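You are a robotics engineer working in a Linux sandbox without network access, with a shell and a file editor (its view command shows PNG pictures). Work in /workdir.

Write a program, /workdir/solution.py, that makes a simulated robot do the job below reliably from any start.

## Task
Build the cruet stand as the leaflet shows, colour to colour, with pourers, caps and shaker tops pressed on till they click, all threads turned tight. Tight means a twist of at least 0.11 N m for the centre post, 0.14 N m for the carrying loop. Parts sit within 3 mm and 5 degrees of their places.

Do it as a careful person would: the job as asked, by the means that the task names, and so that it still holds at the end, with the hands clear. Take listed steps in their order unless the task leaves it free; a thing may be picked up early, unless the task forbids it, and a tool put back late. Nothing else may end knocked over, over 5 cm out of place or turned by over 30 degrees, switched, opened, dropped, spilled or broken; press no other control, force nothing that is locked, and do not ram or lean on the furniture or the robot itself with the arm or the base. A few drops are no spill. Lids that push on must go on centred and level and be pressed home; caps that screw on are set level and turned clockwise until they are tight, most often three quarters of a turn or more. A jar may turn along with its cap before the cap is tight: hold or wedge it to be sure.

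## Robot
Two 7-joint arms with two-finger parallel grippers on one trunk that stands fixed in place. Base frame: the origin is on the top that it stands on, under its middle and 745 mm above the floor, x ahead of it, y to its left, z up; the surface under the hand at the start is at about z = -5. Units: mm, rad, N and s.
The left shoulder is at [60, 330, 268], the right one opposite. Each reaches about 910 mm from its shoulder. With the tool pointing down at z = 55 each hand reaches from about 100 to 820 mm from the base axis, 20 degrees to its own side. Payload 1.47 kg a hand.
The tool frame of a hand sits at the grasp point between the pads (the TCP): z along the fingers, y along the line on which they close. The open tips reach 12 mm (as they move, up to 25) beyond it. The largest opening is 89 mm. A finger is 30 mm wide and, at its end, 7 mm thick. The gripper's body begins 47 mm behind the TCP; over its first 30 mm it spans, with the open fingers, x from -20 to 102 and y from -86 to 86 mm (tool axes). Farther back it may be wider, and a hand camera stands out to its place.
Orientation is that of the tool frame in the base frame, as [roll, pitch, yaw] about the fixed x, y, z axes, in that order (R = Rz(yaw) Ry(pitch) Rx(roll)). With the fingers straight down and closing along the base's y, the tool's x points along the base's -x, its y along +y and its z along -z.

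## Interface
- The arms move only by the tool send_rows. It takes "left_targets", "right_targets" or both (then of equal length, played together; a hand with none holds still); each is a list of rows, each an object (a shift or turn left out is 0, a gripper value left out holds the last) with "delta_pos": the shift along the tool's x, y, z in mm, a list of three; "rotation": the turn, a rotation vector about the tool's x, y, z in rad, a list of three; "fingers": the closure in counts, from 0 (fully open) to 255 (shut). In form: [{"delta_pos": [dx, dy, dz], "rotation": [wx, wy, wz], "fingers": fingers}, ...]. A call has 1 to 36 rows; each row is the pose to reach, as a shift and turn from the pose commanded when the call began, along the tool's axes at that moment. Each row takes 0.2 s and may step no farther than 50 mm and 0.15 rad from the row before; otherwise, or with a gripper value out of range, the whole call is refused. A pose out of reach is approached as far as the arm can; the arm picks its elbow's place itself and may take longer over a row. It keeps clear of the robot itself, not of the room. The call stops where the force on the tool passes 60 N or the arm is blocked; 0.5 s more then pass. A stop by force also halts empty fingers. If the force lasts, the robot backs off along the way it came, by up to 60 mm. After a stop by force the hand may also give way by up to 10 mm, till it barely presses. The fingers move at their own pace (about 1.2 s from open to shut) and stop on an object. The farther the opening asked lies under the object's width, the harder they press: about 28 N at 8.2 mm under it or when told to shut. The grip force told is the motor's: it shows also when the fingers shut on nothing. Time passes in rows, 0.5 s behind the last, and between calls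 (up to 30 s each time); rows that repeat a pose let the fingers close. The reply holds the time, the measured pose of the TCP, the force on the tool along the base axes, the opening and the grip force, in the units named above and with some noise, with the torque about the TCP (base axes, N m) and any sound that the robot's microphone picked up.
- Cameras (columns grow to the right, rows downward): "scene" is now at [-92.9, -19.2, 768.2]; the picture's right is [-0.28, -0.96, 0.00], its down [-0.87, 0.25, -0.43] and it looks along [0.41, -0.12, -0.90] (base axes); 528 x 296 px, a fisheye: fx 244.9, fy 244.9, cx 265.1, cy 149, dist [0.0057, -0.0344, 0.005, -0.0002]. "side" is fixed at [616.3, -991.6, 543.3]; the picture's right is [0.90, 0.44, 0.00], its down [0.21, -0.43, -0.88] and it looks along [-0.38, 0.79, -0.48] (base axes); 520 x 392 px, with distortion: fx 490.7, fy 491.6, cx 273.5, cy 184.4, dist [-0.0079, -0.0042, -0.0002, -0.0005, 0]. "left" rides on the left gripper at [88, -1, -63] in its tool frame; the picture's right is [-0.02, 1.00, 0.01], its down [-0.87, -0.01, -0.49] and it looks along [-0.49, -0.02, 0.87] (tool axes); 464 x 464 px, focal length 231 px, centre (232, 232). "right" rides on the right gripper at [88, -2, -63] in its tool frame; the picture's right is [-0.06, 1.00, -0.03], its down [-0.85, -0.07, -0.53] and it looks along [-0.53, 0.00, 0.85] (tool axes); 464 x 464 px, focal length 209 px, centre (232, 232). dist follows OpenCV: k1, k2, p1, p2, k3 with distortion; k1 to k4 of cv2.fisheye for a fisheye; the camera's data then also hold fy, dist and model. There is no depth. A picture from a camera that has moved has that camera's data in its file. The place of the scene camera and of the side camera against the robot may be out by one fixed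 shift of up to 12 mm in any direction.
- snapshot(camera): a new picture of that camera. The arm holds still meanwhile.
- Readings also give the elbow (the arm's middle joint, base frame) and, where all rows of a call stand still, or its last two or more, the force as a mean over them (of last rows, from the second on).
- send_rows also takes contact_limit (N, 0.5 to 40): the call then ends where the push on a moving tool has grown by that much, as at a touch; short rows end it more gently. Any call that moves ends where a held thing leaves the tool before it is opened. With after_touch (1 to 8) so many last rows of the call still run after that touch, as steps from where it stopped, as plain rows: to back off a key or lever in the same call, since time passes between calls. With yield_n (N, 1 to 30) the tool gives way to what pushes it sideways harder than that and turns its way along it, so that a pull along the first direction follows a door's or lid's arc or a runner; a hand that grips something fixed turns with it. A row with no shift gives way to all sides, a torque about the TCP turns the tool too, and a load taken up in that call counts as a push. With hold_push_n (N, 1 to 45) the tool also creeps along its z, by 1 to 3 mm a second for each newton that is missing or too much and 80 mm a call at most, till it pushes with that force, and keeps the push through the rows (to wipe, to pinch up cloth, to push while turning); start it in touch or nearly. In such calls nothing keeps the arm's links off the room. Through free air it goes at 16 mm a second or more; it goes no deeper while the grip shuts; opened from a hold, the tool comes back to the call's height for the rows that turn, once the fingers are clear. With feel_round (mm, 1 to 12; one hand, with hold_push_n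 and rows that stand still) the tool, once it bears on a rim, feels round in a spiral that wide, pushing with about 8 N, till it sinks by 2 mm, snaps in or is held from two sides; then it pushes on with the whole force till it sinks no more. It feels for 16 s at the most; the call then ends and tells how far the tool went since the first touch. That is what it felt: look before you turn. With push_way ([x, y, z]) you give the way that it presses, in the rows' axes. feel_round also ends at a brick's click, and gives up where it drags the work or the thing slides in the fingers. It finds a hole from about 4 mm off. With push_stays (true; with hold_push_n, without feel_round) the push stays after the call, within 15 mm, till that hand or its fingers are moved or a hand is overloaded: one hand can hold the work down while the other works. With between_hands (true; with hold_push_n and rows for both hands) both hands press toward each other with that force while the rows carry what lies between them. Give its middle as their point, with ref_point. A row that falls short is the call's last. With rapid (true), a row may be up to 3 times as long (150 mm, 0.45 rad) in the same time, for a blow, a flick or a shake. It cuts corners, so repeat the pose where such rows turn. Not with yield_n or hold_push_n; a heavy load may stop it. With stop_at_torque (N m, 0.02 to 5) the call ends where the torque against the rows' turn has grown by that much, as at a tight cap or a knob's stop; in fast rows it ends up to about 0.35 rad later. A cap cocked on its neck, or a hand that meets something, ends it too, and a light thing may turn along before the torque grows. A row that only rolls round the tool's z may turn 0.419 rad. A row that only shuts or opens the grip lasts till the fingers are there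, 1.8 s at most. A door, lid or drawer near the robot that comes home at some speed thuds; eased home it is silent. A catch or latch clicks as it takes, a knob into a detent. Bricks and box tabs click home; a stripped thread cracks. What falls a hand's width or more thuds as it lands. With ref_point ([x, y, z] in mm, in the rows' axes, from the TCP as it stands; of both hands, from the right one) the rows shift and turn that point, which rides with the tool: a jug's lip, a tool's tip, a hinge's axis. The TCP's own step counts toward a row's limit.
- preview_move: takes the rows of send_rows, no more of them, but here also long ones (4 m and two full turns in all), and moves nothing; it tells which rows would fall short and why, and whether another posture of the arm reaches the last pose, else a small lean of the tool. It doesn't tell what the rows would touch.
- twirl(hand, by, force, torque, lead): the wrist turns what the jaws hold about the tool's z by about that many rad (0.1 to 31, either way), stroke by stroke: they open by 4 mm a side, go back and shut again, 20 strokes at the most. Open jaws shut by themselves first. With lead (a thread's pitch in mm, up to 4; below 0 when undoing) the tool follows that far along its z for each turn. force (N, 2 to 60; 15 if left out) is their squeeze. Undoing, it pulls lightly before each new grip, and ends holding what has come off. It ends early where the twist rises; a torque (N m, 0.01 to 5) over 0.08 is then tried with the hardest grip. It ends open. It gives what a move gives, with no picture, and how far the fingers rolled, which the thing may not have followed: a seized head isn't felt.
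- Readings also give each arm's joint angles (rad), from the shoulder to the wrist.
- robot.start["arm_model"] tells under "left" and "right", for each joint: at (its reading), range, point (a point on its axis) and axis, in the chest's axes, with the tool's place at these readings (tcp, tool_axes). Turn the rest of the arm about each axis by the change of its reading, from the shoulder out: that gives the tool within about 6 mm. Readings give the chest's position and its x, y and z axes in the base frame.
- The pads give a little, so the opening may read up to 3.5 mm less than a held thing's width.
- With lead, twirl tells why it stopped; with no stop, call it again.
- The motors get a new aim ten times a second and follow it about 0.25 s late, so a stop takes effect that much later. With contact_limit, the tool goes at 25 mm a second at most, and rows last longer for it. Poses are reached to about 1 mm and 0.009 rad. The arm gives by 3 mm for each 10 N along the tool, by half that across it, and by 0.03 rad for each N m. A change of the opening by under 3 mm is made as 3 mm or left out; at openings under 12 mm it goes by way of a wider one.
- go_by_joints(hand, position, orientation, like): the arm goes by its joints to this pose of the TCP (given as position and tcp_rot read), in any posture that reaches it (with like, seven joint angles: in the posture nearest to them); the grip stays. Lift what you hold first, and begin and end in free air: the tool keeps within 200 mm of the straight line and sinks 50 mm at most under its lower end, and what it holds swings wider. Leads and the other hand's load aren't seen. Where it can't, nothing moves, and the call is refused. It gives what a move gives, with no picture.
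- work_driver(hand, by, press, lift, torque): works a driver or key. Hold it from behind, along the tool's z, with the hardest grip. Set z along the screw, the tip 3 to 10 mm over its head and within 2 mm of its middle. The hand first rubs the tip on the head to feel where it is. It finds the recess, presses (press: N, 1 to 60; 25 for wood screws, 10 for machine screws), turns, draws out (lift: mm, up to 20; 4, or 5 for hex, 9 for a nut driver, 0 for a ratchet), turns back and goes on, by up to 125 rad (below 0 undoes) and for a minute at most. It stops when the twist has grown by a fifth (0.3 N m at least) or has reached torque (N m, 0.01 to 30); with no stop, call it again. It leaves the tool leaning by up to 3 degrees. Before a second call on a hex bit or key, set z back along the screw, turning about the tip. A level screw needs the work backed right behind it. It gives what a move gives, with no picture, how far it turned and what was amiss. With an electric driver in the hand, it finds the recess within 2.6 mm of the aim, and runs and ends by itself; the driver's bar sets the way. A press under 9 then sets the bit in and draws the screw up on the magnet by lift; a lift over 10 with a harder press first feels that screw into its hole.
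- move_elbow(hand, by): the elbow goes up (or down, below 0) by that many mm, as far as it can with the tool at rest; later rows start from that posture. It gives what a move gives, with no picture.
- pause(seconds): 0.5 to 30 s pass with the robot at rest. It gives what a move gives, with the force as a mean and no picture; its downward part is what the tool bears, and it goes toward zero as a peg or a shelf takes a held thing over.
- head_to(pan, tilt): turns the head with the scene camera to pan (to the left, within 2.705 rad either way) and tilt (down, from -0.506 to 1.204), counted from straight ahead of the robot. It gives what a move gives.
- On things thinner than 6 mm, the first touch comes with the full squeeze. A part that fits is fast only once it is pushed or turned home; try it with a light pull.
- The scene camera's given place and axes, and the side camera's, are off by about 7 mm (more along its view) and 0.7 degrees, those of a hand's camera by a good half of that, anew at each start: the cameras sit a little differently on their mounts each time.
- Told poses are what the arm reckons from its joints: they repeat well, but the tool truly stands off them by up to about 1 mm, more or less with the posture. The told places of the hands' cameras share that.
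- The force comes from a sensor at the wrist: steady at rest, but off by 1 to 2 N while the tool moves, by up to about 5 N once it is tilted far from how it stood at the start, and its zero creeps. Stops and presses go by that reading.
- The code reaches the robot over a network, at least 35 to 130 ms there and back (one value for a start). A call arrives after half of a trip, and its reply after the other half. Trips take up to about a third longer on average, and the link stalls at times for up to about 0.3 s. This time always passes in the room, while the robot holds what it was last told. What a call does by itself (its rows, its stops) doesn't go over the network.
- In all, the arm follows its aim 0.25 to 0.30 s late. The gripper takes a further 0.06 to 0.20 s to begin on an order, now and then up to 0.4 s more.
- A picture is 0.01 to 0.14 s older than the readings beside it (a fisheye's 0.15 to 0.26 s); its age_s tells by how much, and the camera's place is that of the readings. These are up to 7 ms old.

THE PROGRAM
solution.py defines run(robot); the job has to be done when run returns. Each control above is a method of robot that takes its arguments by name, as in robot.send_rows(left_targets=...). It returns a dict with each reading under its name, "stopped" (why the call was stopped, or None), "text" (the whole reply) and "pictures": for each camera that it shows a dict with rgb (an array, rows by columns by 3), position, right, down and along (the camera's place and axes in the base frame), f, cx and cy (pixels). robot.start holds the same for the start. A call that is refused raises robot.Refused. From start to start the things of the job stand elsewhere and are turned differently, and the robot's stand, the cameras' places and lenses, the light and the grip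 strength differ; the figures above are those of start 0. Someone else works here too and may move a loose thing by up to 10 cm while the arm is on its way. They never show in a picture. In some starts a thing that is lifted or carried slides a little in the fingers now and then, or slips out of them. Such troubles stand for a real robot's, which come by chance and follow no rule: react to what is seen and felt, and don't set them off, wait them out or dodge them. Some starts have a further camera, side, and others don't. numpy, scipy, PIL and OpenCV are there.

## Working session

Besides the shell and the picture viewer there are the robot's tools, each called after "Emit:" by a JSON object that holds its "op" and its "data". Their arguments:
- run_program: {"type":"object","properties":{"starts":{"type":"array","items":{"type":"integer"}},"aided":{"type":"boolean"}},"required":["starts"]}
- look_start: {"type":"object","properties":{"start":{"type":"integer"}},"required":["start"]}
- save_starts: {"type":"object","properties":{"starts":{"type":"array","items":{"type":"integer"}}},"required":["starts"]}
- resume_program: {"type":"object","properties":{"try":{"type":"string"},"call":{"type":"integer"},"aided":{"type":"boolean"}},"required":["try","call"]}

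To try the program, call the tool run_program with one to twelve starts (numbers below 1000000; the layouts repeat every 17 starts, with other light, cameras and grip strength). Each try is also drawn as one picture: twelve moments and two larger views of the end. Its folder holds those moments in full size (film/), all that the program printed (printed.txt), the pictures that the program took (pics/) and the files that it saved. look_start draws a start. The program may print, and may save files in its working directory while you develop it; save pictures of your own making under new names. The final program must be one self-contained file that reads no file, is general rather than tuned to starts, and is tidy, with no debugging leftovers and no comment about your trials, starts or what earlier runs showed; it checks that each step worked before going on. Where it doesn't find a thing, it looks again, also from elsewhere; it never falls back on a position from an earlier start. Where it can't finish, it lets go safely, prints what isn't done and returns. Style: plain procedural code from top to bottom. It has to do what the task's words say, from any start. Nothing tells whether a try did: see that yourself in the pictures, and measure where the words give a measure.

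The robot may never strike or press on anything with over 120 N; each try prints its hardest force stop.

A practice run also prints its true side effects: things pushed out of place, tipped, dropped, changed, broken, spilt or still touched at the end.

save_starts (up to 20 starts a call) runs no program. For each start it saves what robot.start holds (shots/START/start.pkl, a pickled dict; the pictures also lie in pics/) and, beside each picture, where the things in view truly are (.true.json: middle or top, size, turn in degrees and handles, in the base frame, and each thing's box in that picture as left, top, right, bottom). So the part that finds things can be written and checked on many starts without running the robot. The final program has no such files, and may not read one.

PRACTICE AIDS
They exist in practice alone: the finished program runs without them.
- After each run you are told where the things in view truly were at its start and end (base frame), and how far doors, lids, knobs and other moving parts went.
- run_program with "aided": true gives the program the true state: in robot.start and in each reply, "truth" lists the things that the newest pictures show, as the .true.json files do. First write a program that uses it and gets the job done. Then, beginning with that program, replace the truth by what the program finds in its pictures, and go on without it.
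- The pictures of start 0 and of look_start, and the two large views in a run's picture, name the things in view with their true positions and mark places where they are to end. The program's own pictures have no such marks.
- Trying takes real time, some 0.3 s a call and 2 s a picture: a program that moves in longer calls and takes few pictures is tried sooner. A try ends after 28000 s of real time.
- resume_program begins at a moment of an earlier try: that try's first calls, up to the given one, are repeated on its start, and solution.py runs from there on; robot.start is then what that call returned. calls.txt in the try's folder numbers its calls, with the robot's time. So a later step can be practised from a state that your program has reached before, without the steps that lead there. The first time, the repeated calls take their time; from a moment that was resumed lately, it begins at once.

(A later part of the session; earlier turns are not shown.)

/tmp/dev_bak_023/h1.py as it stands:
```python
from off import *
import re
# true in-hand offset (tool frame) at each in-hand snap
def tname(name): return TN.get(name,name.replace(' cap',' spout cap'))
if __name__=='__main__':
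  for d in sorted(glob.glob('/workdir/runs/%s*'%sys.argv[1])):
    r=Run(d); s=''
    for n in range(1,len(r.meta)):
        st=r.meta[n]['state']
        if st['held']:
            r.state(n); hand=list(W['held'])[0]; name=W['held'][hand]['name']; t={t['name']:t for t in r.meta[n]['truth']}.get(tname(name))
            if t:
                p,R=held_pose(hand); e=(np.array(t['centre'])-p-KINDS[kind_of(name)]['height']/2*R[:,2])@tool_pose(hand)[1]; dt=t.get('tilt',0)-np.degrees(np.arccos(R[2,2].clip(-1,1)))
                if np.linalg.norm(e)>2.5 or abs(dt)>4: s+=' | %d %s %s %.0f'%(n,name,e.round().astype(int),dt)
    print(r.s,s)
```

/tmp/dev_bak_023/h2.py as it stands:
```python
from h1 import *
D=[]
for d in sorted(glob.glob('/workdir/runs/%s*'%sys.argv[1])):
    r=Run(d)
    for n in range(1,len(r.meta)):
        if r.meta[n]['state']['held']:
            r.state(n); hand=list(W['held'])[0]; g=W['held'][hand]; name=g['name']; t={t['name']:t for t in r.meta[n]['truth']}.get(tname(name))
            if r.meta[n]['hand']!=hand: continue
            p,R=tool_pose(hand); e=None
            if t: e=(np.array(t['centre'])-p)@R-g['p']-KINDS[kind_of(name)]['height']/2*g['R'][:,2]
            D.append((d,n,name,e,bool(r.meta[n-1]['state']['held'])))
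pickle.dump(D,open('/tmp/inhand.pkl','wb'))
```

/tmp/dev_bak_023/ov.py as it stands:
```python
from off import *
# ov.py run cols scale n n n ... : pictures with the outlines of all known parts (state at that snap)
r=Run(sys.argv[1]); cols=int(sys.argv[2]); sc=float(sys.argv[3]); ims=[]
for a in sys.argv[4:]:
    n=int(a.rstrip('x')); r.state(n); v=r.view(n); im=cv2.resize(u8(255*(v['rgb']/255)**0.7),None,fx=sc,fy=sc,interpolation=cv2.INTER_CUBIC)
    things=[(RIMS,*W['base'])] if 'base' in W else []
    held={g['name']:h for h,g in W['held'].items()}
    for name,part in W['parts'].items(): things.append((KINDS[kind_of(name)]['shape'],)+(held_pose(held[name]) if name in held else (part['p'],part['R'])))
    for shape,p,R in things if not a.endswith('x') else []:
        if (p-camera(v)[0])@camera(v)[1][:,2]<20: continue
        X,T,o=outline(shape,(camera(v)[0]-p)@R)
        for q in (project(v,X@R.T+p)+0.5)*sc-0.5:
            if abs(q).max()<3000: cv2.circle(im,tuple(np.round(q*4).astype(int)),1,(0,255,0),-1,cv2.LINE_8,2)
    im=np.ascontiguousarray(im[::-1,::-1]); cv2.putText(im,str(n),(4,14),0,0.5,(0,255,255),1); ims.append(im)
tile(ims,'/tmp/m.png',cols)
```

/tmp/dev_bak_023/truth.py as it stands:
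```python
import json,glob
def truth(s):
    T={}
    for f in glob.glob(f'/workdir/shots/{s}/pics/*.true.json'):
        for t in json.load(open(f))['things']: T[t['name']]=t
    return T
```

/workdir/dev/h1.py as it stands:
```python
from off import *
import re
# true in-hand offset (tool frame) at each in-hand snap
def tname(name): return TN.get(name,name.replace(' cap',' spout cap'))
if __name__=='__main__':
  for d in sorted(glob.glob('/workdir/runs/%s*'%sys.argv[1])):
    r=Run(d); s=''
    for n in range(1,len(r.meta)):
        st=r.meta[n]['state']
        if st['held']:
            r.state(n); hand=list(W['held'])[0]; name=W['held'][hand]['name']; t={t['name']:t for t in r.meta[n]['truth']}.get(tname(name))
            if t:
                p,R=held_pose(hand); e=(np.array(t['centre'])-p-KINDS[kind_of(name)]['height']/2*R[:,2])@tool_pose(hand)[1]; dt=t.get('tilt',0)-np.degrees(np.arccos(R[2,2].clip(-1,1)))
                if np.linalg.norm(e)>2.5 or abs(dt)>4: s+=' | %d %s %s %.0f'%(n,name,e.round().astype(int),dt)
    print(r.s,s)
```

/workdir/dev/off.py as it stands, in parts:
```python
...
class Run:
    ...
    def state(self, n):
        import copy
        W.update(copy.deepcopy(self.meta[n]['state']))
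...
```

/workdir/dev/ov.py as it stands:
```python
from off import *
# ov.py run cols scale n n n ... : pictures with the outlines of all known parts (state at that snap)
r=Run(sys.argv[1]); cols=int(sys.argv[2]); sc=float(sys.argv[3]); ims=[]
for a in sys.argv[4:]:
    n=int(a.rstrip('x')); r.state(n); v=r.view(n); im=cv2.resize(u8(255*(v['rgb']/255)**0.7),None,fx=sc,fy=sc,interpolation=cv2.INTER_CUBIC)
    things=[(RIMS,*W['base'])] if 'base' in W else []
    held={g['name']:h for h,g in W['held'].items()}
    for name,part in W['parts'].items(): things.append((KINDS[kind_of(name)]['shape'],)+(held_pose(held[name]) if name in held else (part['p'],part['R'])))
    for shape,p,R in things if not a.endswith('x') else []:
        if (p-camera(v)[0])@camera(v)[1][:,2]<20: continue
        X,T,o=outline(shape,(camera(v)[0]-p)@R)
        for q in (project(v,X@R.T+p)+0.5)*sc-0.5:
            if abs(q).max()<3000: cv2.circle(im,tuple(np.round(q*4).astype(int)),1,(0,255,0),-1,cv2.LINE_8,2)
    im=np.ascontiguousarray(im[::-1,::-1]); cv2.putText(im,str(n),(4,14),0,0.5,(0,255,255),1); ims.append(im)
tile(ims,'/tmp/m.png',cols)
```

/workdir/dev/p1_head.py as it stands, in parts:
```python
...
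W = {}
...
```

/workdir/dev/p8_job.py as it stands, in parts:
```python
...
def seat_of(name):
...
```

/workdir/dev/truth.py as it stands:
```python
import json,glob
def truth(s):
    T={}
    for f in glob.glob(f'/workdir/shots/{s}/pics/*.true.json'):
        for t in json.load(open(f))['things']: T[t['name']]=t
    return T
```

```bash
cd /workdir/runs/028_start52; awk '/== post 0/,/== post 1/' log.txt | cut -c1-200 | tail -22; awk '/== yellow pourer 0/,/== yellow pourer 2/' log.txt | grep -v '  \. ' | cut -c1-200
```

```text
[128.1 303]    . left [367.3 297.4 118.2] e [-0.65 -0.22 -0.1 ] F [ 0.1  0.3 -0.2] T [-0.04  0.    0.01] w 24.1 0.1
[129.5 305]    . left [367.2 297.5 118.1] e [-0.75 -0.12 -0.2 ] F [-0.1  0.5 -0.3] T [-0.02 -0.01  0.01] w 11.9 28.1
[130.6 306]    . left [367.2 297.4 158.4] e [-0.75 -0.22  0.1 ] F [-0.2  0.6 -0.7] T [-0.07  0.    0.02] w 11.9 5.9
[132.1 308]    . left [305.8 168.5 161.8] e [-0.44 -1.15  1.66] F [0.1 1.3 2.8] T [ 0.24 -0.25  0.05] w 13.7 28.0
[132.1 309]    snap 29 left
[132.1 309] in hand post 2.0 -0.01
[133.1 310]    . left [305.8 168.5 161.8] e [-0.44 -1.15  1.66] F [0.4 1.3 2.8] T [ 0.25 -0.2   0.05] w 13.7 27.9
[134.2 311]    . left [306.1 168.5 162.7] e [-0.14 -1.15 38.56] F [-0.2  0.9  2. ] T [ 0.21 -0.13  0.04] w 13.7 27.5 stopped in row 2 (left hand): the force on the tool changed by as much as was asked
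[135.3 313]    . left [306.4 168.9 163.8] e [ 0.16 -0.75 39.66] F [0.1 1.7 1.3] T [ 0.12 -0.16  0.05] w 13.3 27.8 stopped in row 3 (left hand): the force on the tool changed by as much as was asked; t
[135.3 313] poke 0 0 33.66 [0. 0. 0.]
[136.1 314]    . left [306.4 169.1 169.2] e [0.  0.2 0.4] F [0.1 0.6 2.5] T [ 0.16 -0.11  0.03] w 11.9 27.8
[136.1 314] grip post ('right', 0, 0, 0.0, 0.6, 1.0) [ 0.73 -0.25  0.07  2.42  0.02  0.97  0.  ]
[136.1 314] grip post ('right', 0, 0, 0.0, 0.6, 1.0) [ 0.73 -0.25  0.07  2.42  0.02  0.97  0.  ]
[136.1 315] grip post ('right', 0, 0, 0.0, 0.6, 1.0) [ 0.73 -0.25  0.07  2.42  0.02  0.97  0.  ]
[139.1 318]    . left [323.2 -55.8 148.7] e [-0.77 -1.39 -0.44] F [ 0.1  0.3 -0.2] T [-0.05  0.01  0.  ] w 0.0 22.6 stopped (left hand): the held thing left the tool; the commanded pose is now the mea
[140.6 320]    . left [330.9 169.6 173.2] e [-0.6   0.29 -0.19] F [ 0.3 -0.1  0.4] T [-0.01  0.02  0.01] w 0.0 22.8
[142.7 321]    . left [330.8 169.5 173.1] e [-0.7   0.19 -0.29] F [ 0.1 -0.1  0.1] T [-0.01  0.    0.01] w 88.6 0.1
[142.7 322]    snap 30 left
[144.8 323]    . left [306.3 144.7 172.6] e [-0.62 -0.04 -0.79] F [ 0.3 -0.1 -0.3] T [0.04 0.03 0.03] w 88.6 0.0
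[144.8 323]    snap 31 left
[144.8 324] base 0.86 [-0.4  -0.33 -0.24] 4.43
[144.8 324] == post 1
[1388.7 1826] == yellow pourer 0
[1388.7 1826] grip yellow pourer ('left', -45, 0, 0.0, 1.8, 2.9) [-1.85  0.03 -0.18  2.68  0.96  0.99 -2.64]
[1393.1 1829]    snap 142 left
[1396.1 1832]    snap 143 left
[1396.1 1832] measured yellow pourer 0.0 0.49 0.0 [112.46 645.25  11.82] [-0.98 -0.18 -0.04] [ 0.52  0.91 -0.54] [142, 143]
[1396.1 1833] grip yellow pourer ('left', -45, 0, 0.0, 1.9, 3.0) [-1.99  0.06 -0.07  2.66  0.97  1.02 -2.67]
[1403.1 1837]    snap 144 left
[1403.1 1837] still there yellow pourer 0.55
[1411.5 1845] == yellow pourer 1
[1415.4 1848]    snap 145 left
[1419.0 1851]    snap 146 left
[1423.8 1854]    snap 147 left
[1423.8 1855] again yellow pourer 0.4 0.34 [356.97 491.77   7.43]
[1425.9 1856]    snap 148 left
[1429.0 1859]    snap 149 left
[1429.0 1859] measured yellow pourer 0.0 0.34 0.0 [354.63 488.56   6.34] [0.12 0.14 0.98] [-0.58 -1.12 -1.34] [148, 149]
[1429.0 1860] grip yellow pourer ('left', -20, 0, 0.4, 0.6, 1.0) [-0.58  0.25 -0.07  2.18  0.23  1.21  0.35]
[1433.0 1863]    snap 150 left
[1433.0 1863] still there yellow pourer 0.25
[1441.2 1870]    snap 151 left
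[1441.2 1870] in hand yellow pourer 3.5 0.17
[1445.8 1876] poke 0 0 4.31 [0. 0. 0.]
[1464.7 1905] press touch [ 0.32 -0.37 10.03]
[1487.8 1948]    snap 152 left
[1492.2 1951]    snap 153 left
[1492.2 1951] plate 0.53 [-0.91 -0.36 30.66] 63.45
[1492.2 1951] INSPECT yellow pourer 0.28 [-1.59 -3.51  4.61] 0.12 [152, 153]
[1501.4 1957]    snap 154 right
[1504.8 1960]    snap 155 right
[1504.8 1961] plate 0.48 [-0.2   0.87 30.12] 63.54
[1504.8 1961] INSPECT yellow pourer 0.2 [-2.38 -0.45  1.7 ] 0.01 [154, 155]
[1504.8 1961] == yellow pourer 2
```

```bash
cd /workdir/dev; python ov.py 028_start52 4 0.8 29 30x 148 149 150 151 152 154
```

```text
(no output)
```

View /tmp/m.png

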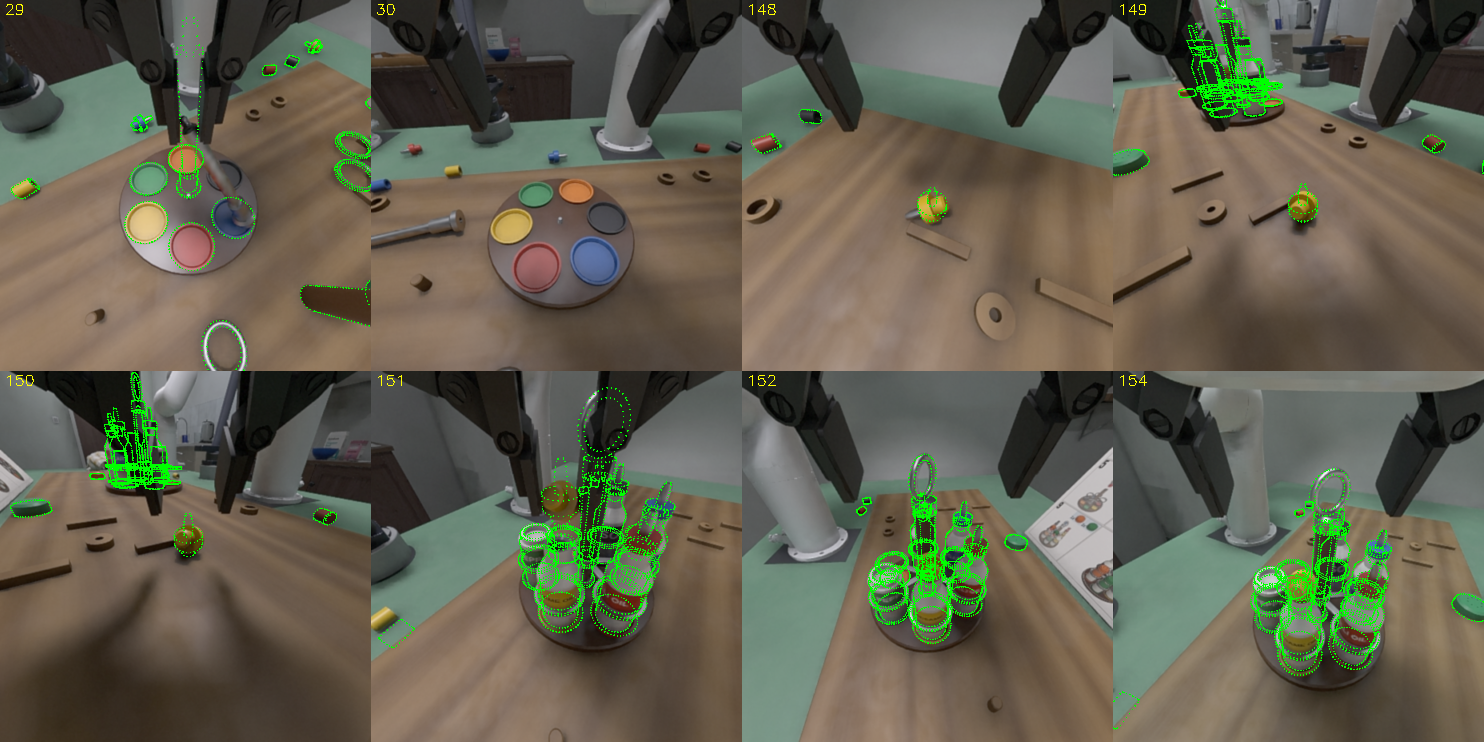

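```bash
cd /workdir/runs/028_start53; awk '/== blue cap 0/,/== red cap 0/' log.txt | cut -c1-200 | tail -24; cd /workdir/dev; python ov.py 028_start53 3 1 123x 124x 124; python - <<'EOF'
import pickle
from off import *
r=Run('028_start53')
for n in (122,123,124,len(r.meta)-1):
    for t in r.meta[n]['truth']:
        if 'vinegar' in t['name'] or 'blue' in t['name']: print(n,t)
r.state(124); print(W['base'], seat_of('blue cruet'))
EOF
```

```text
[1046.3 1380]    . left [280.8 -29.4 169.9] e [ 0.55 -0.61 -0.38] F [-0.4  0.6  0.1] T [-0.07 -0.05  0.03] w 18.9 28.0
[1048.0 1381]    . left [368.2  67.6 379.8] e [ 0.18 -0.7  -0.2 ] F [0.  1.1 0.1] T [-0.06  0.01  0.12] w 18.9 28.5
[1049.6 1383]    . left [422.1 178.9 177.6] e [0.16 0.07 0.09] F [-0.1  0.8 -0.2] T [-0.01  0.02  0.06] w 18.9 28.1
[1049.6 1384]    snap 122 left
[1049.6 1384] in hand blue cap 0.0 0.67
[1050.6 1384]    . left [422.  178.5 177.8] e [ 0.06 -0.33  0.29] F [-0.1  0.8  0. ] T [0.01 0.02 0.06] w 18.9 27.6
[1054.0 1389]    . left [421.7 178.3 144.3] e [-0.24 -0.53  6.79] F [-0.2  1.   1.4] T [-0.01  0.04  0.05] w 18.9 27.7 stopped in row 14 (left hand): the force on the tool changed by as much as was as
[1055.1 1392]    . left [421.7 178.3 144.3] e [-0.24 -0.53  6.79] F [-0.3  1.1  1.3] T [-0.03  0.04  0.07] w 18.9 27.6 stopped in row 3 (left hand): the force on the tool changed by as much as was ask
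[1055.1 1392] poke 0 0 0.79 [0. 0. 0.]
[1055.9 1393]    . left [421.7 178.3 144.1] e [0.  0.  1.8] F [-0.7  1.8  5.9] T [-0.07  0.08  0.05] w 18.9 27.8
[1056.7 1395]    . left [422.  178.  143.9] e [ 0.4  -0.48  3.6 ] F [-1.4  2.3 11.6] T [-0.15  0.14  0.06] w 18.9 28.5
[1057.6 1397]    . left [422.2 178.  143.7] e [ 0.88 -0.78  5.4 ] F [-1.8  2.5 16.5] T [-0.26  0.17  0.08] w 18.9 27.8
[1058.4 1398]    . left [421.2 178.2 142.5] e [ 0.25 -0.93  6.2 ] F [-2.6  2.9 20.6] T [-0.12  0.21  0.01] w 18.9 27.8 heard: snap
[1059.5 1401]    . left [421.2 178.4 142.9] e [0.  0.2 0.4] F [-0.8  1.4  4. ] T [-0.04  0.09  0.06] w 18.9 27.7
[1060.7 1403]    . left [421.6 178.3 142.6] e [0.4 0.1 0.1] F [0.2 0.6 2.8] T [-0.05  0.06  0.08] w 26.9 0.0
[1061.7 1406]    . left [434.8 210.8 142.3] e [ 0.33  0.21 -0.18] F [-0.6  0.7  0.8] T [0.01 0.02 0.11] w 26.9 0.0
[1063.0 1408]    . left [462.9 244.7 142.3] e [-0.27 -0.74 -0.35] F [-0.2  1.   0.3] T [-0.08 -0.03  0.09] w 26.9 0.0
[1064.8 1409]    . left [462.9 244.6 142.5] e [-0.27 -0.84 -0.15] F [-0.4  0.5  0.1] T [-0.06 -0.02  0.08] w 89.0 0.1
[1064.8 1410]    snap 123 left
[1067.1 1411]    . left [412.9 157.4 247.7] e [ 0.42 -0.24 -0.22] F [-0.3  1.   0. ] T [-0.15 -0.04  0.  ] w 89.0 0.1
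[1067.1 1412]    snap 124 left
[1067.1 1412] plate 0.53 [-0.2   0.57 30.45] -5.39
[1067.1 1413] INSPECT blue cap 0.27 [-0.29  3.74 -1.57] 0.06 [123, 124]
[1067.1 1413] == red cap 0
122 {'name': 'vinegar cruet', 'centre': [414.0, 163.0, 67.0], 'size': [40.0, 40.0, 102.0], 'yaw': 137.0, 'tilt': 0, 'foot_top_z': [16.0, 118.0]}
122 {'name': 'blue pourer', 'centre': [414.0, 163.0, 126.0], 'size': [25.0, 25.0, 39.0], 'yaw': 67.0, 'tilt': 0, 'foot_top_z': [107.0, 146.0]}
122 {'name': 'blue spout cap', 'centre': [415.0, 162.0, 174.0], 'size': [19.0, 19.0, 23.0], 'yaw': 68.0, 'tilt': 0, 'foot_top_z': [162.0, 185.0]}
123 {'name': 'vinegar cruet', 'centre': [415.0, 171.0, 70.0], 'size': [40.0, 40.0, 102.0], 'yaw': 129.0, 'tilt': 20, 'foot_top_z': [13.0, 127.0]}
123 {'name': 'blue pourer', 'centre': [424.0, 189.0, 126.0], 'size': [25.0, 25.0, 39.0], 'yaw': 58.0, 'tilt': 20, 'foot_top_z': [103.0, 149.0]}
123 {'name': 'blue spout cap', 'centre': [426.0, 193.0, 138.0], 'size': [19.0, 19.0, 23.0], 'yaw': 57.0, 'tilt': 20, 'foot_top_z': [124.0, 152.0]}
124 {'name': 'vinegar cruet', 'centre': [415.0, 171.0, 70.0], 'size': [40.0, 40.0, 102.0], 'yaw': 129.0, 'tilt': 20, 'foot_top_z': [13.0, 127.0]}
124 {'name': 'blue pourer', 'centre': [424.0, 189.0, 126.0], 'size': [25.0, 25.0, 39.0], 'yaw': 58.0, 'tilt': 20, 'foot_top_z': [103.0, 149.0]}
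124 {'name': 'blue spout cap', 'centre': [426.0, 193.0, 138.0], 'size': [19.0, 19.0, 23.0], 'yaw': 57.0, 'tilt': 20, 'foot_top_z': [124.0, 152.0]}
154 {'name': 'vinegar cruet', 'centre': [415.0, 171.0, 70.0], 'size': [40.0, 40.0, 102.0], 'yaw': 129.0, 'tilt': 20, 'foot_top_z': [13.0, 127.0]}
154 {'name': 'blue pourer', 'centre': [423.0, 189.0, 126.0], 'size': [25.0, 25.0, 39.0], 'yaw': 58.0, 'tilt': 20, 'foot_top_z': [103.0, 149.0]}
154 {'name': 'blue spout cap', 'centre': [425.0, 193.0, 138.0], 'size': [19.0, 19.0, 23.0], 'yaw': 57.0, 'tilt': 20, 'foot_top_z': [124.0, 153.0]}
(array([358.03, 139.61,  20.57]), array([[ 0.99,  0.13, -0.  ],
       [-0.13,  0.99,  0.  ],
       [ 0.  , -0.  ,  1.  ]])) [413.4  162.71  15.97]
```

View /tmp/m.png

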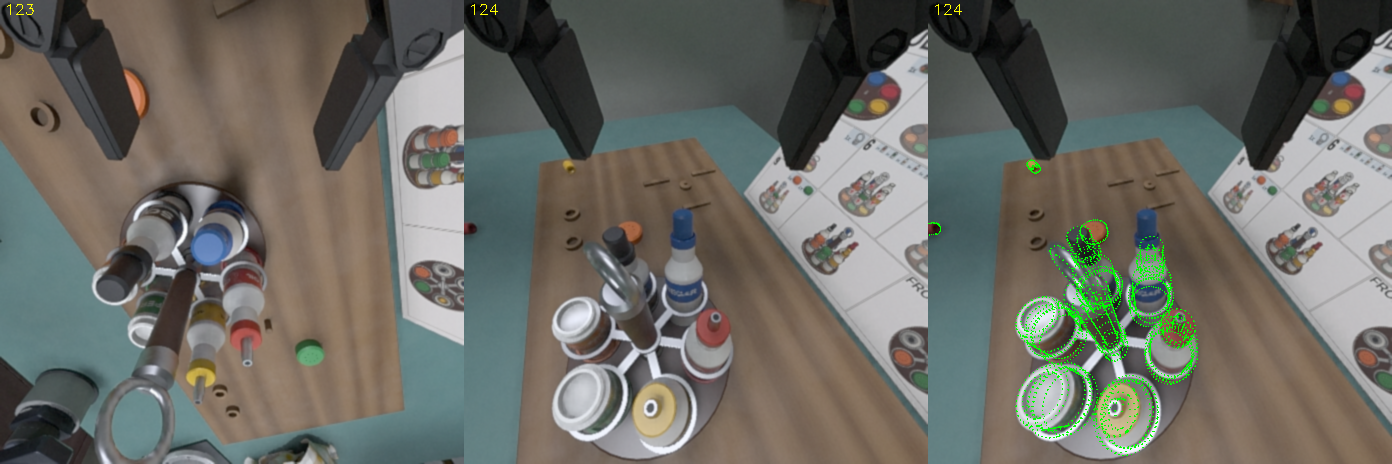

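```bash
cd /workdir/runs/028_start55; awk '/== blue pourer 0/,/== blue pourer 1/' log.txt | grep -v '  \. ' | cut -c1-200 | head -14;  awk '/== blue pourer 0/,/== blue pourer 1/' log.txt | grep -v '  \. ' | tail -4 | cut -c1-200; grep -E "INSPECT (blue|black)|\] plate" log.txt; cd /workdir/dev; cat h2.py; python h2.py pourer 028 | head -70
```

```text
[855.8 1222] == blue pourer 0
[855.8 1223] grip blue pourer ('left', 75, 0, 2.5, 4.5, 6.7) [ 0.79  0.25  0.56  2.25 -0.15  0.95  0.14]
[864.0 1228]    snap 93 left
[866.3 1230]    snap 94 left
[866.3 1231] measured blue pourer 0.0 0.46 0.0 [143.69 -27.96   6.28] [ 0.23 -0.97 -0.02] [ 0.9   0.52 -0.66] [93, 94]
[866.3 1231] grip blue pourer ('left', 75, 0, 2.6, 3.4, 5.7) [ 0.8   0.26  0.55  2.23 -0.16  0.97  0.13]
[871.0 1235]    snap 95 left
[871.0 1235] still there blue pourer 0.57
[883.4 1247]    snap 96 left
[883.4 1247] in hand blue pourer -1.0 0.52
[887.7 1253] poke 0 0 12.33 [0. 0. 0.]
[892.1 1260] poke -1 0 12.53 [0. 0. 0.]
[897.3 1267] poke 1 0 12.53 [0. 0. 0.]
[901.6 1274] poke 0 1 12.33 [0. 0. 0.]
[960.8 1354]    snap 97 left
[965.4 1358]    snap 98 left
[965.4 1358] plate 0.58 [ 2.13  0.05 30.99] -0.6
[965.4 1358] == blue pourer 1
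[278.1 481] plate 0.68 [-0.06 -0.02 30.05] -3.41
[319.6 528] plate 0.74 [-0.47  0.16 31.08] -3.58
[538.8 851] plate 0.68 [-0.11  0.08 30.22] -4.0
[578.2 895] plate 0.63 [-0.65  0.43 29.69] -4.15
[578.2 895] INSPECT black cruet 0.48 [ 0.96 -0.48  1.1 ] 0.35 [55, 56]
[615.8 940] plate 0.65 [ 2.17  0.52 31.03] -3.47
[615.8 940] INSPECT blue cruet 0.52 [-0.66 -0.29  1.4 ] 0.17 [61, 62]
[659.3 990] plate 0.5 [-1.89 -0.59 30.25] -0.99
[722.1 1077] plate 0.49 [-0.04 -1.05 30.31] -1.24
[765.6 1128] plate 0.52 [ 0.69  1.63 30.68] 0.65
[809.4 1173] plate 0.28 [-1.06 -0.32 30.4 ] 0.58
[855.8 1222] plate 0.54 [-0.32  0.24 30.64] 0.31
[855.8 1222] INSPECT black pourer 0.54 [1.9  0.23 0.64] 0.05 [91, 92]
[965.4 1358] plate 0.58 [ 2.13  0.05 30.99] -0.6
[1008.1 1403] plate 0.6 [-0.32  0.08 31.17] -0.5
[1008.1 1403] INSPECT blue pourer 0.57 [ 1.76 -0.76 -0.39] 0.08 [103, 104]
[1051.7 1448] plate 0.44 [-1.99 -1.19 31.09] -1.02
[1094.9 1496] plate 0.48 [ 0.52  0.01 30.79] -0.79
[1164.8 1574] plate 0.52 [ 0.8   1.97 30.67] -0.5
[1164.8 1574] INSPECT black cap 0.58 [ 0.61 -0.33 -0.94] 0.03 [122, 123]
[1260.8 1676] plate 0.59 [ 0.1  -0.68 30.88] -0.44
[1260.8 1676] INSPECT blue cap 0.63 [ 1.77 -0.89 -0.57] 0.04 [133, 134]
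[1368.4 1786] plate 0.56 [ 0.3  -0.43 30.71] -0.77
[1433.4 1863] plate 0.41 [-2.31 -0.66 30.56] -1.02
[1473.9 1908] plate 0.57 [ 1.59  1.67 30.39] -0.39
[1515.2 1950] plate 0.37 [-1.45 -0.81 30.34] -1.53
from off import *
from h1 import tname
import re
# h2.py RUNS kind: true height and offset of the part's foot at each poke
for d in sorted(sum([glob.glob('/workdir/runs/%s*'%a) for a in sys.argv[2:]],[])):
    if not os.path.exists(d+'/views.pkl'): continue
    r=Run(d); L=open(d+'/log.txt').read().split('\n'); n=0; cur=None
    for i,l in enumerate(L):
        m=re.search(r'   snap (\d+)',l)
        if m: n=int(m[1])
        if 'in hand' in l:
            cur=None
            if sys.argv[1] not in l: continue
            r.state(n); hand=list(W['held'])[0]; name=W['held'][hand]['name']; T={t['name']:t for t in r.meta[n]['truth'] or []}; t=T.get(tname(name))
            if not t: continue
            p,R=held_pose(hand); e=np.array(t['centre'])-p-KINDS[kind_of(name)]['height']/2*R[:,2]; Rt=tool_pose(hand)[1]; ac=unit(Rt[:,1]*[1,1,0]); F=np.c_[np.cross(ac,UP),ac,UP]
            host=T.get('centre post' if name=='loop' else tname(carrier_of(name)) if kind_of(name) in SMALL else '')
            he=(np.array(host['centre'])-seat_of(name))@F if host else np.full(3,np.nan)
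            print('\n',d[-11:],n,name,'H',l.split()[-2],'e',(e@F).round(1),'tilt',t.get('tilt'),'host',he[:2].round(1),'w',opening(hand),'lean %.0f'%np.degrees(np.arccos(-Rt[2,2])),end=' '); cur=1
        if cur and '] poke' in l: print('p',l.split()[5],end=' ')
        if cur and 'heard' in l: print('*'+re.search(r'heard: (\w+)',l)[1],end=' ')
        if cur and 'press touch' in l: print('PRESS',end=' ')
        if cur and 'INSPECT' in l: print('I',re.search(r' (-?\d\.\d+) \[',l)[1],end=' '); cur=None

 028_start48 103 black pourer H 1.0 e [-0.2 -0.1 -2.1] tilt 0 host [ 1.5 -0.1] w 24.4 lean 90 p 2.96 *snap I 0.51 
 028_start48 112 blue pourer H 0.0 e [-1.   0.2 -1.2] tilt 1 host [0.3 0.2] w 24.4 lean 45 p 1.57 *snap I 0.63 
 028_start48 118 red pourer H 0.0 e [-0.3  0.8 -0.1] tilt 2 host [-0.3  0.8] w 24.4 lean 35 p 1.44 *snap I 0.6 
 028_start49 90 black pourer H -1.0 e [ 0.2 -0.5 -0.6] tilt 2 host [0.3 0.7] w 24.3 lean 45 p -0.08 *snap I 0.47 
 028_start49 96 blue pourer H 1.5 e [ 0.1 -0.   0.1] tilt 5 host [-0.4  0.4] w 25.0 lean 90 p -0.52 *snap I 0.69 
 028_start49 105 red pourer H -2.0 e [ 0.6 -0.6 -0.5] tilt 2 host [0.  0.3] w 25.0 lean 45 p -0.76 *snap I 0.57 
 028_start50 115 black pourer H 8.0 e [ 0.2 -0.1 -9.4] tilt 3 host [-0.7  0.3] w 24.9 lean 60 *snap p -0.59 I 0.53 
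 028_start50 121 blue pourer H 0.0 e [-1.1 -0.1 -0.3] tilt 3 host [1. 0.] w 24.4 lean 75 *snap p -1.37 I 0.58 
 028_start50 127 red pourer H -1.0 e [ 1.6  0.2 -0.8] tilt 4 host [-0.7  0.6] w 24.9 lean 45 *snap p -1.13 I 0.59 
 028_start51 90 black pourer H -0.5 e [ 0.   0.1 -0.2] tilt 1 host [0.4 0.3] w 24.3 lean 45 p 0.31 *snap I 0.49 
 028_start51 96 blue pourer H -1.0 e [1.  0.3 0.2] tilt 3 host [ 0.9 -0.2] w 24.7 lean 45 *snap p -0.6 I 0.62 
 028_start51 102 red pourer H -0.5 e [-0.9 -0.1 -0. ] tilt 3 host [0.6 0.1] w 24.3 lean 45 *snap p -0.88 I 0.57 
 028_start52 124 black pourer H 0.0 e [ 3.5  0.3 -4. ] tilt 8 host [ 0.7 -0.9] w 24.5 lean 60 p 13.54 p 4.94 *snap I 0.52 
 028_start52 133 blue pourer H 0.0 e [-0.9 -0.2 -0.1] tilt 2 host [-0.9  0.8] w 24.5 lean 60 p 1.26 *snap I 0.5 
 028_start52 139 red pourer H 2.0 e [-0.   0.5 -1.6] tilt 5 host [-2.6 -0.7] w 24.8 lean 45 p 2.42 *snap I 0.55 
 028_start53 90 black pourer H -1.5 e [-0.6 -0.4 -0.7] tilt 2 host [-0.3  0.4] w 24.3 lean 75 *snap p -0.65 I 0.5 
 028_start53 96 blue pourer H -0.5 e [ 0.  -0.8 -0.8] tilt 1 host [-0.2 -0.8] w 25.0 lean 45 *snap p -0.54 I 0.61 
 028_start53 102 red pourer H -0.5 e [-1.1  0.3 -0.4] tilt 2 host [ 1.5 -0.4] w 25.0 lean 60 *snap p -0.27 I 0.61 
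 028_start54 93 black pourer H -0.5 e [0.7 0.3 0.2] tilt 2 host [ 0.2 -0.7] w 24.8 lean 60 p 0.12 PRESS *snap I 0.5 
 028_start54 99 blue pourer H 1.0 e [ 0.4 -0.   0.1] tilt 2 host [0.1 0.5] w 24.5 lean 90 p 0.15 *snap I 0.7 
 028_start54 105 red pourer H -1.5 e [ 0.3  0.  -0.3] tilt 3 host [ 0.1 -0.6] w 24.5 lean 45 p 0.15 PRESS *snap I 0.51 
 028_start55 90 black pourer H 0.0 e [-1.3  0.4 -0.3] tilt 1 host [0.9 2.5] w 24.8 lean 45 p 1.39 *snap I 0.54 
 028_start55 96 blue pourer H -1.0 e [-1.2  0.5 -0.3] tilt 2 host [-1.  -2.9] w 25.1 lean 75 p 12.33 p 12.53 p 12.53 p 12.33 p 12.43 p 12.03 p 12.33 p 12.33 p 11.63 p 12.03 p 12.13 p 12.13 p 12.23 
 028_start55 102 blue pourer H 0.5 e [-0.5  0.6 -0.1] tilt 2 host [1.7 2.3] w 24.3 lean 45 p 0.7 *snap I 0.57 
 028_start55 108 red pourer H 4.5 e [-1.9  0.4 -3.7] tilt 4 host [2.  0.3] w 24.3 lean 45 *snap p -0.82 I 0.58 
 028_start56 93 black pourer H -0.5 e [-0.  -0.  -0.7] tilt 1 host [ 0.7 -1.8] w 24.5 lean 45 p 0.79 *snap I 0.53 
 028_start56 99 blue pourer H 0.0 e [ 0.6  0.3 -0.5] tilt 1 host [ 0.3 -1. ] w 24.5 lean 45 p 0.27 *snap I 0.6 
 028_start56 105 red pourer H -0.5 e [ 1.2  0.7 -0.3] tilt 2 host [ 0.1 -1.3] w 25.2 lean 45 *snap p 0.58 I 0.53 
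 028_start61 106 black pourer H 0.0 e [ 0.5 -0.7 -1.8] tilt 1 host [-0.5 -0.9] w 24.4 lean 45 p 0.63 *snap I 0.51 
 028_start61 112 blue pourer H -1.0 e [-0.2  0.3 -0.9] tilt 5 host [ 0.3 -0.6] w 24.8 lean 45 *snap p -1.02 I 0.61 
 028_start61 118 red pourer H -0.5 e [ 0.  -0.5 -1. ] tilt 2 host [ 0.1 -1.7] w 24.4 lean 90 p 8.13 PRESS *snap I 0.54 
 028_start62 90 black pourer H 0.5 e [ 0.4  0.4 -0.3] tilt 3 host [-0.9  0.3] w 24.4 lean 60 *snap p -0.83 I 0.51 
 028_start62 96 blue pourer H -0.5 e [ 0.2 -0.8 -0.8] tilt 2 host [1. 0.] w 24.8 lean 35 *snap p -0.34 I 0.63 
 028_start62 102 red pourer H 0.0 e [ 0. -0.  0.] tilt 5 host [0.6 0.2] w 24.4 lean 45 *snap p -0.33 I 0.61 
 028_start64 113 black pourer H -0.5 e [ 0.5 -0.  -0.3] tilt 2 host [1.2 0.2] w 24.3 lean 45 *snap p -1.08 I 0.52 
 028_start64 119 blue pourer H -1.0 e [-1.4  0.4 -1. ] tilt 4 host [ 0.1 -0.1] w 25.0 lean 45 p 0.08 *snap I 0.68 
 028_start64 125 red pourer H 1.5 e [-0.4  0.5 -0.3] tilt 3 host [-0.6 -0.5] w 24.3 lean 75 *snap p -1.97 I 0.63 
```

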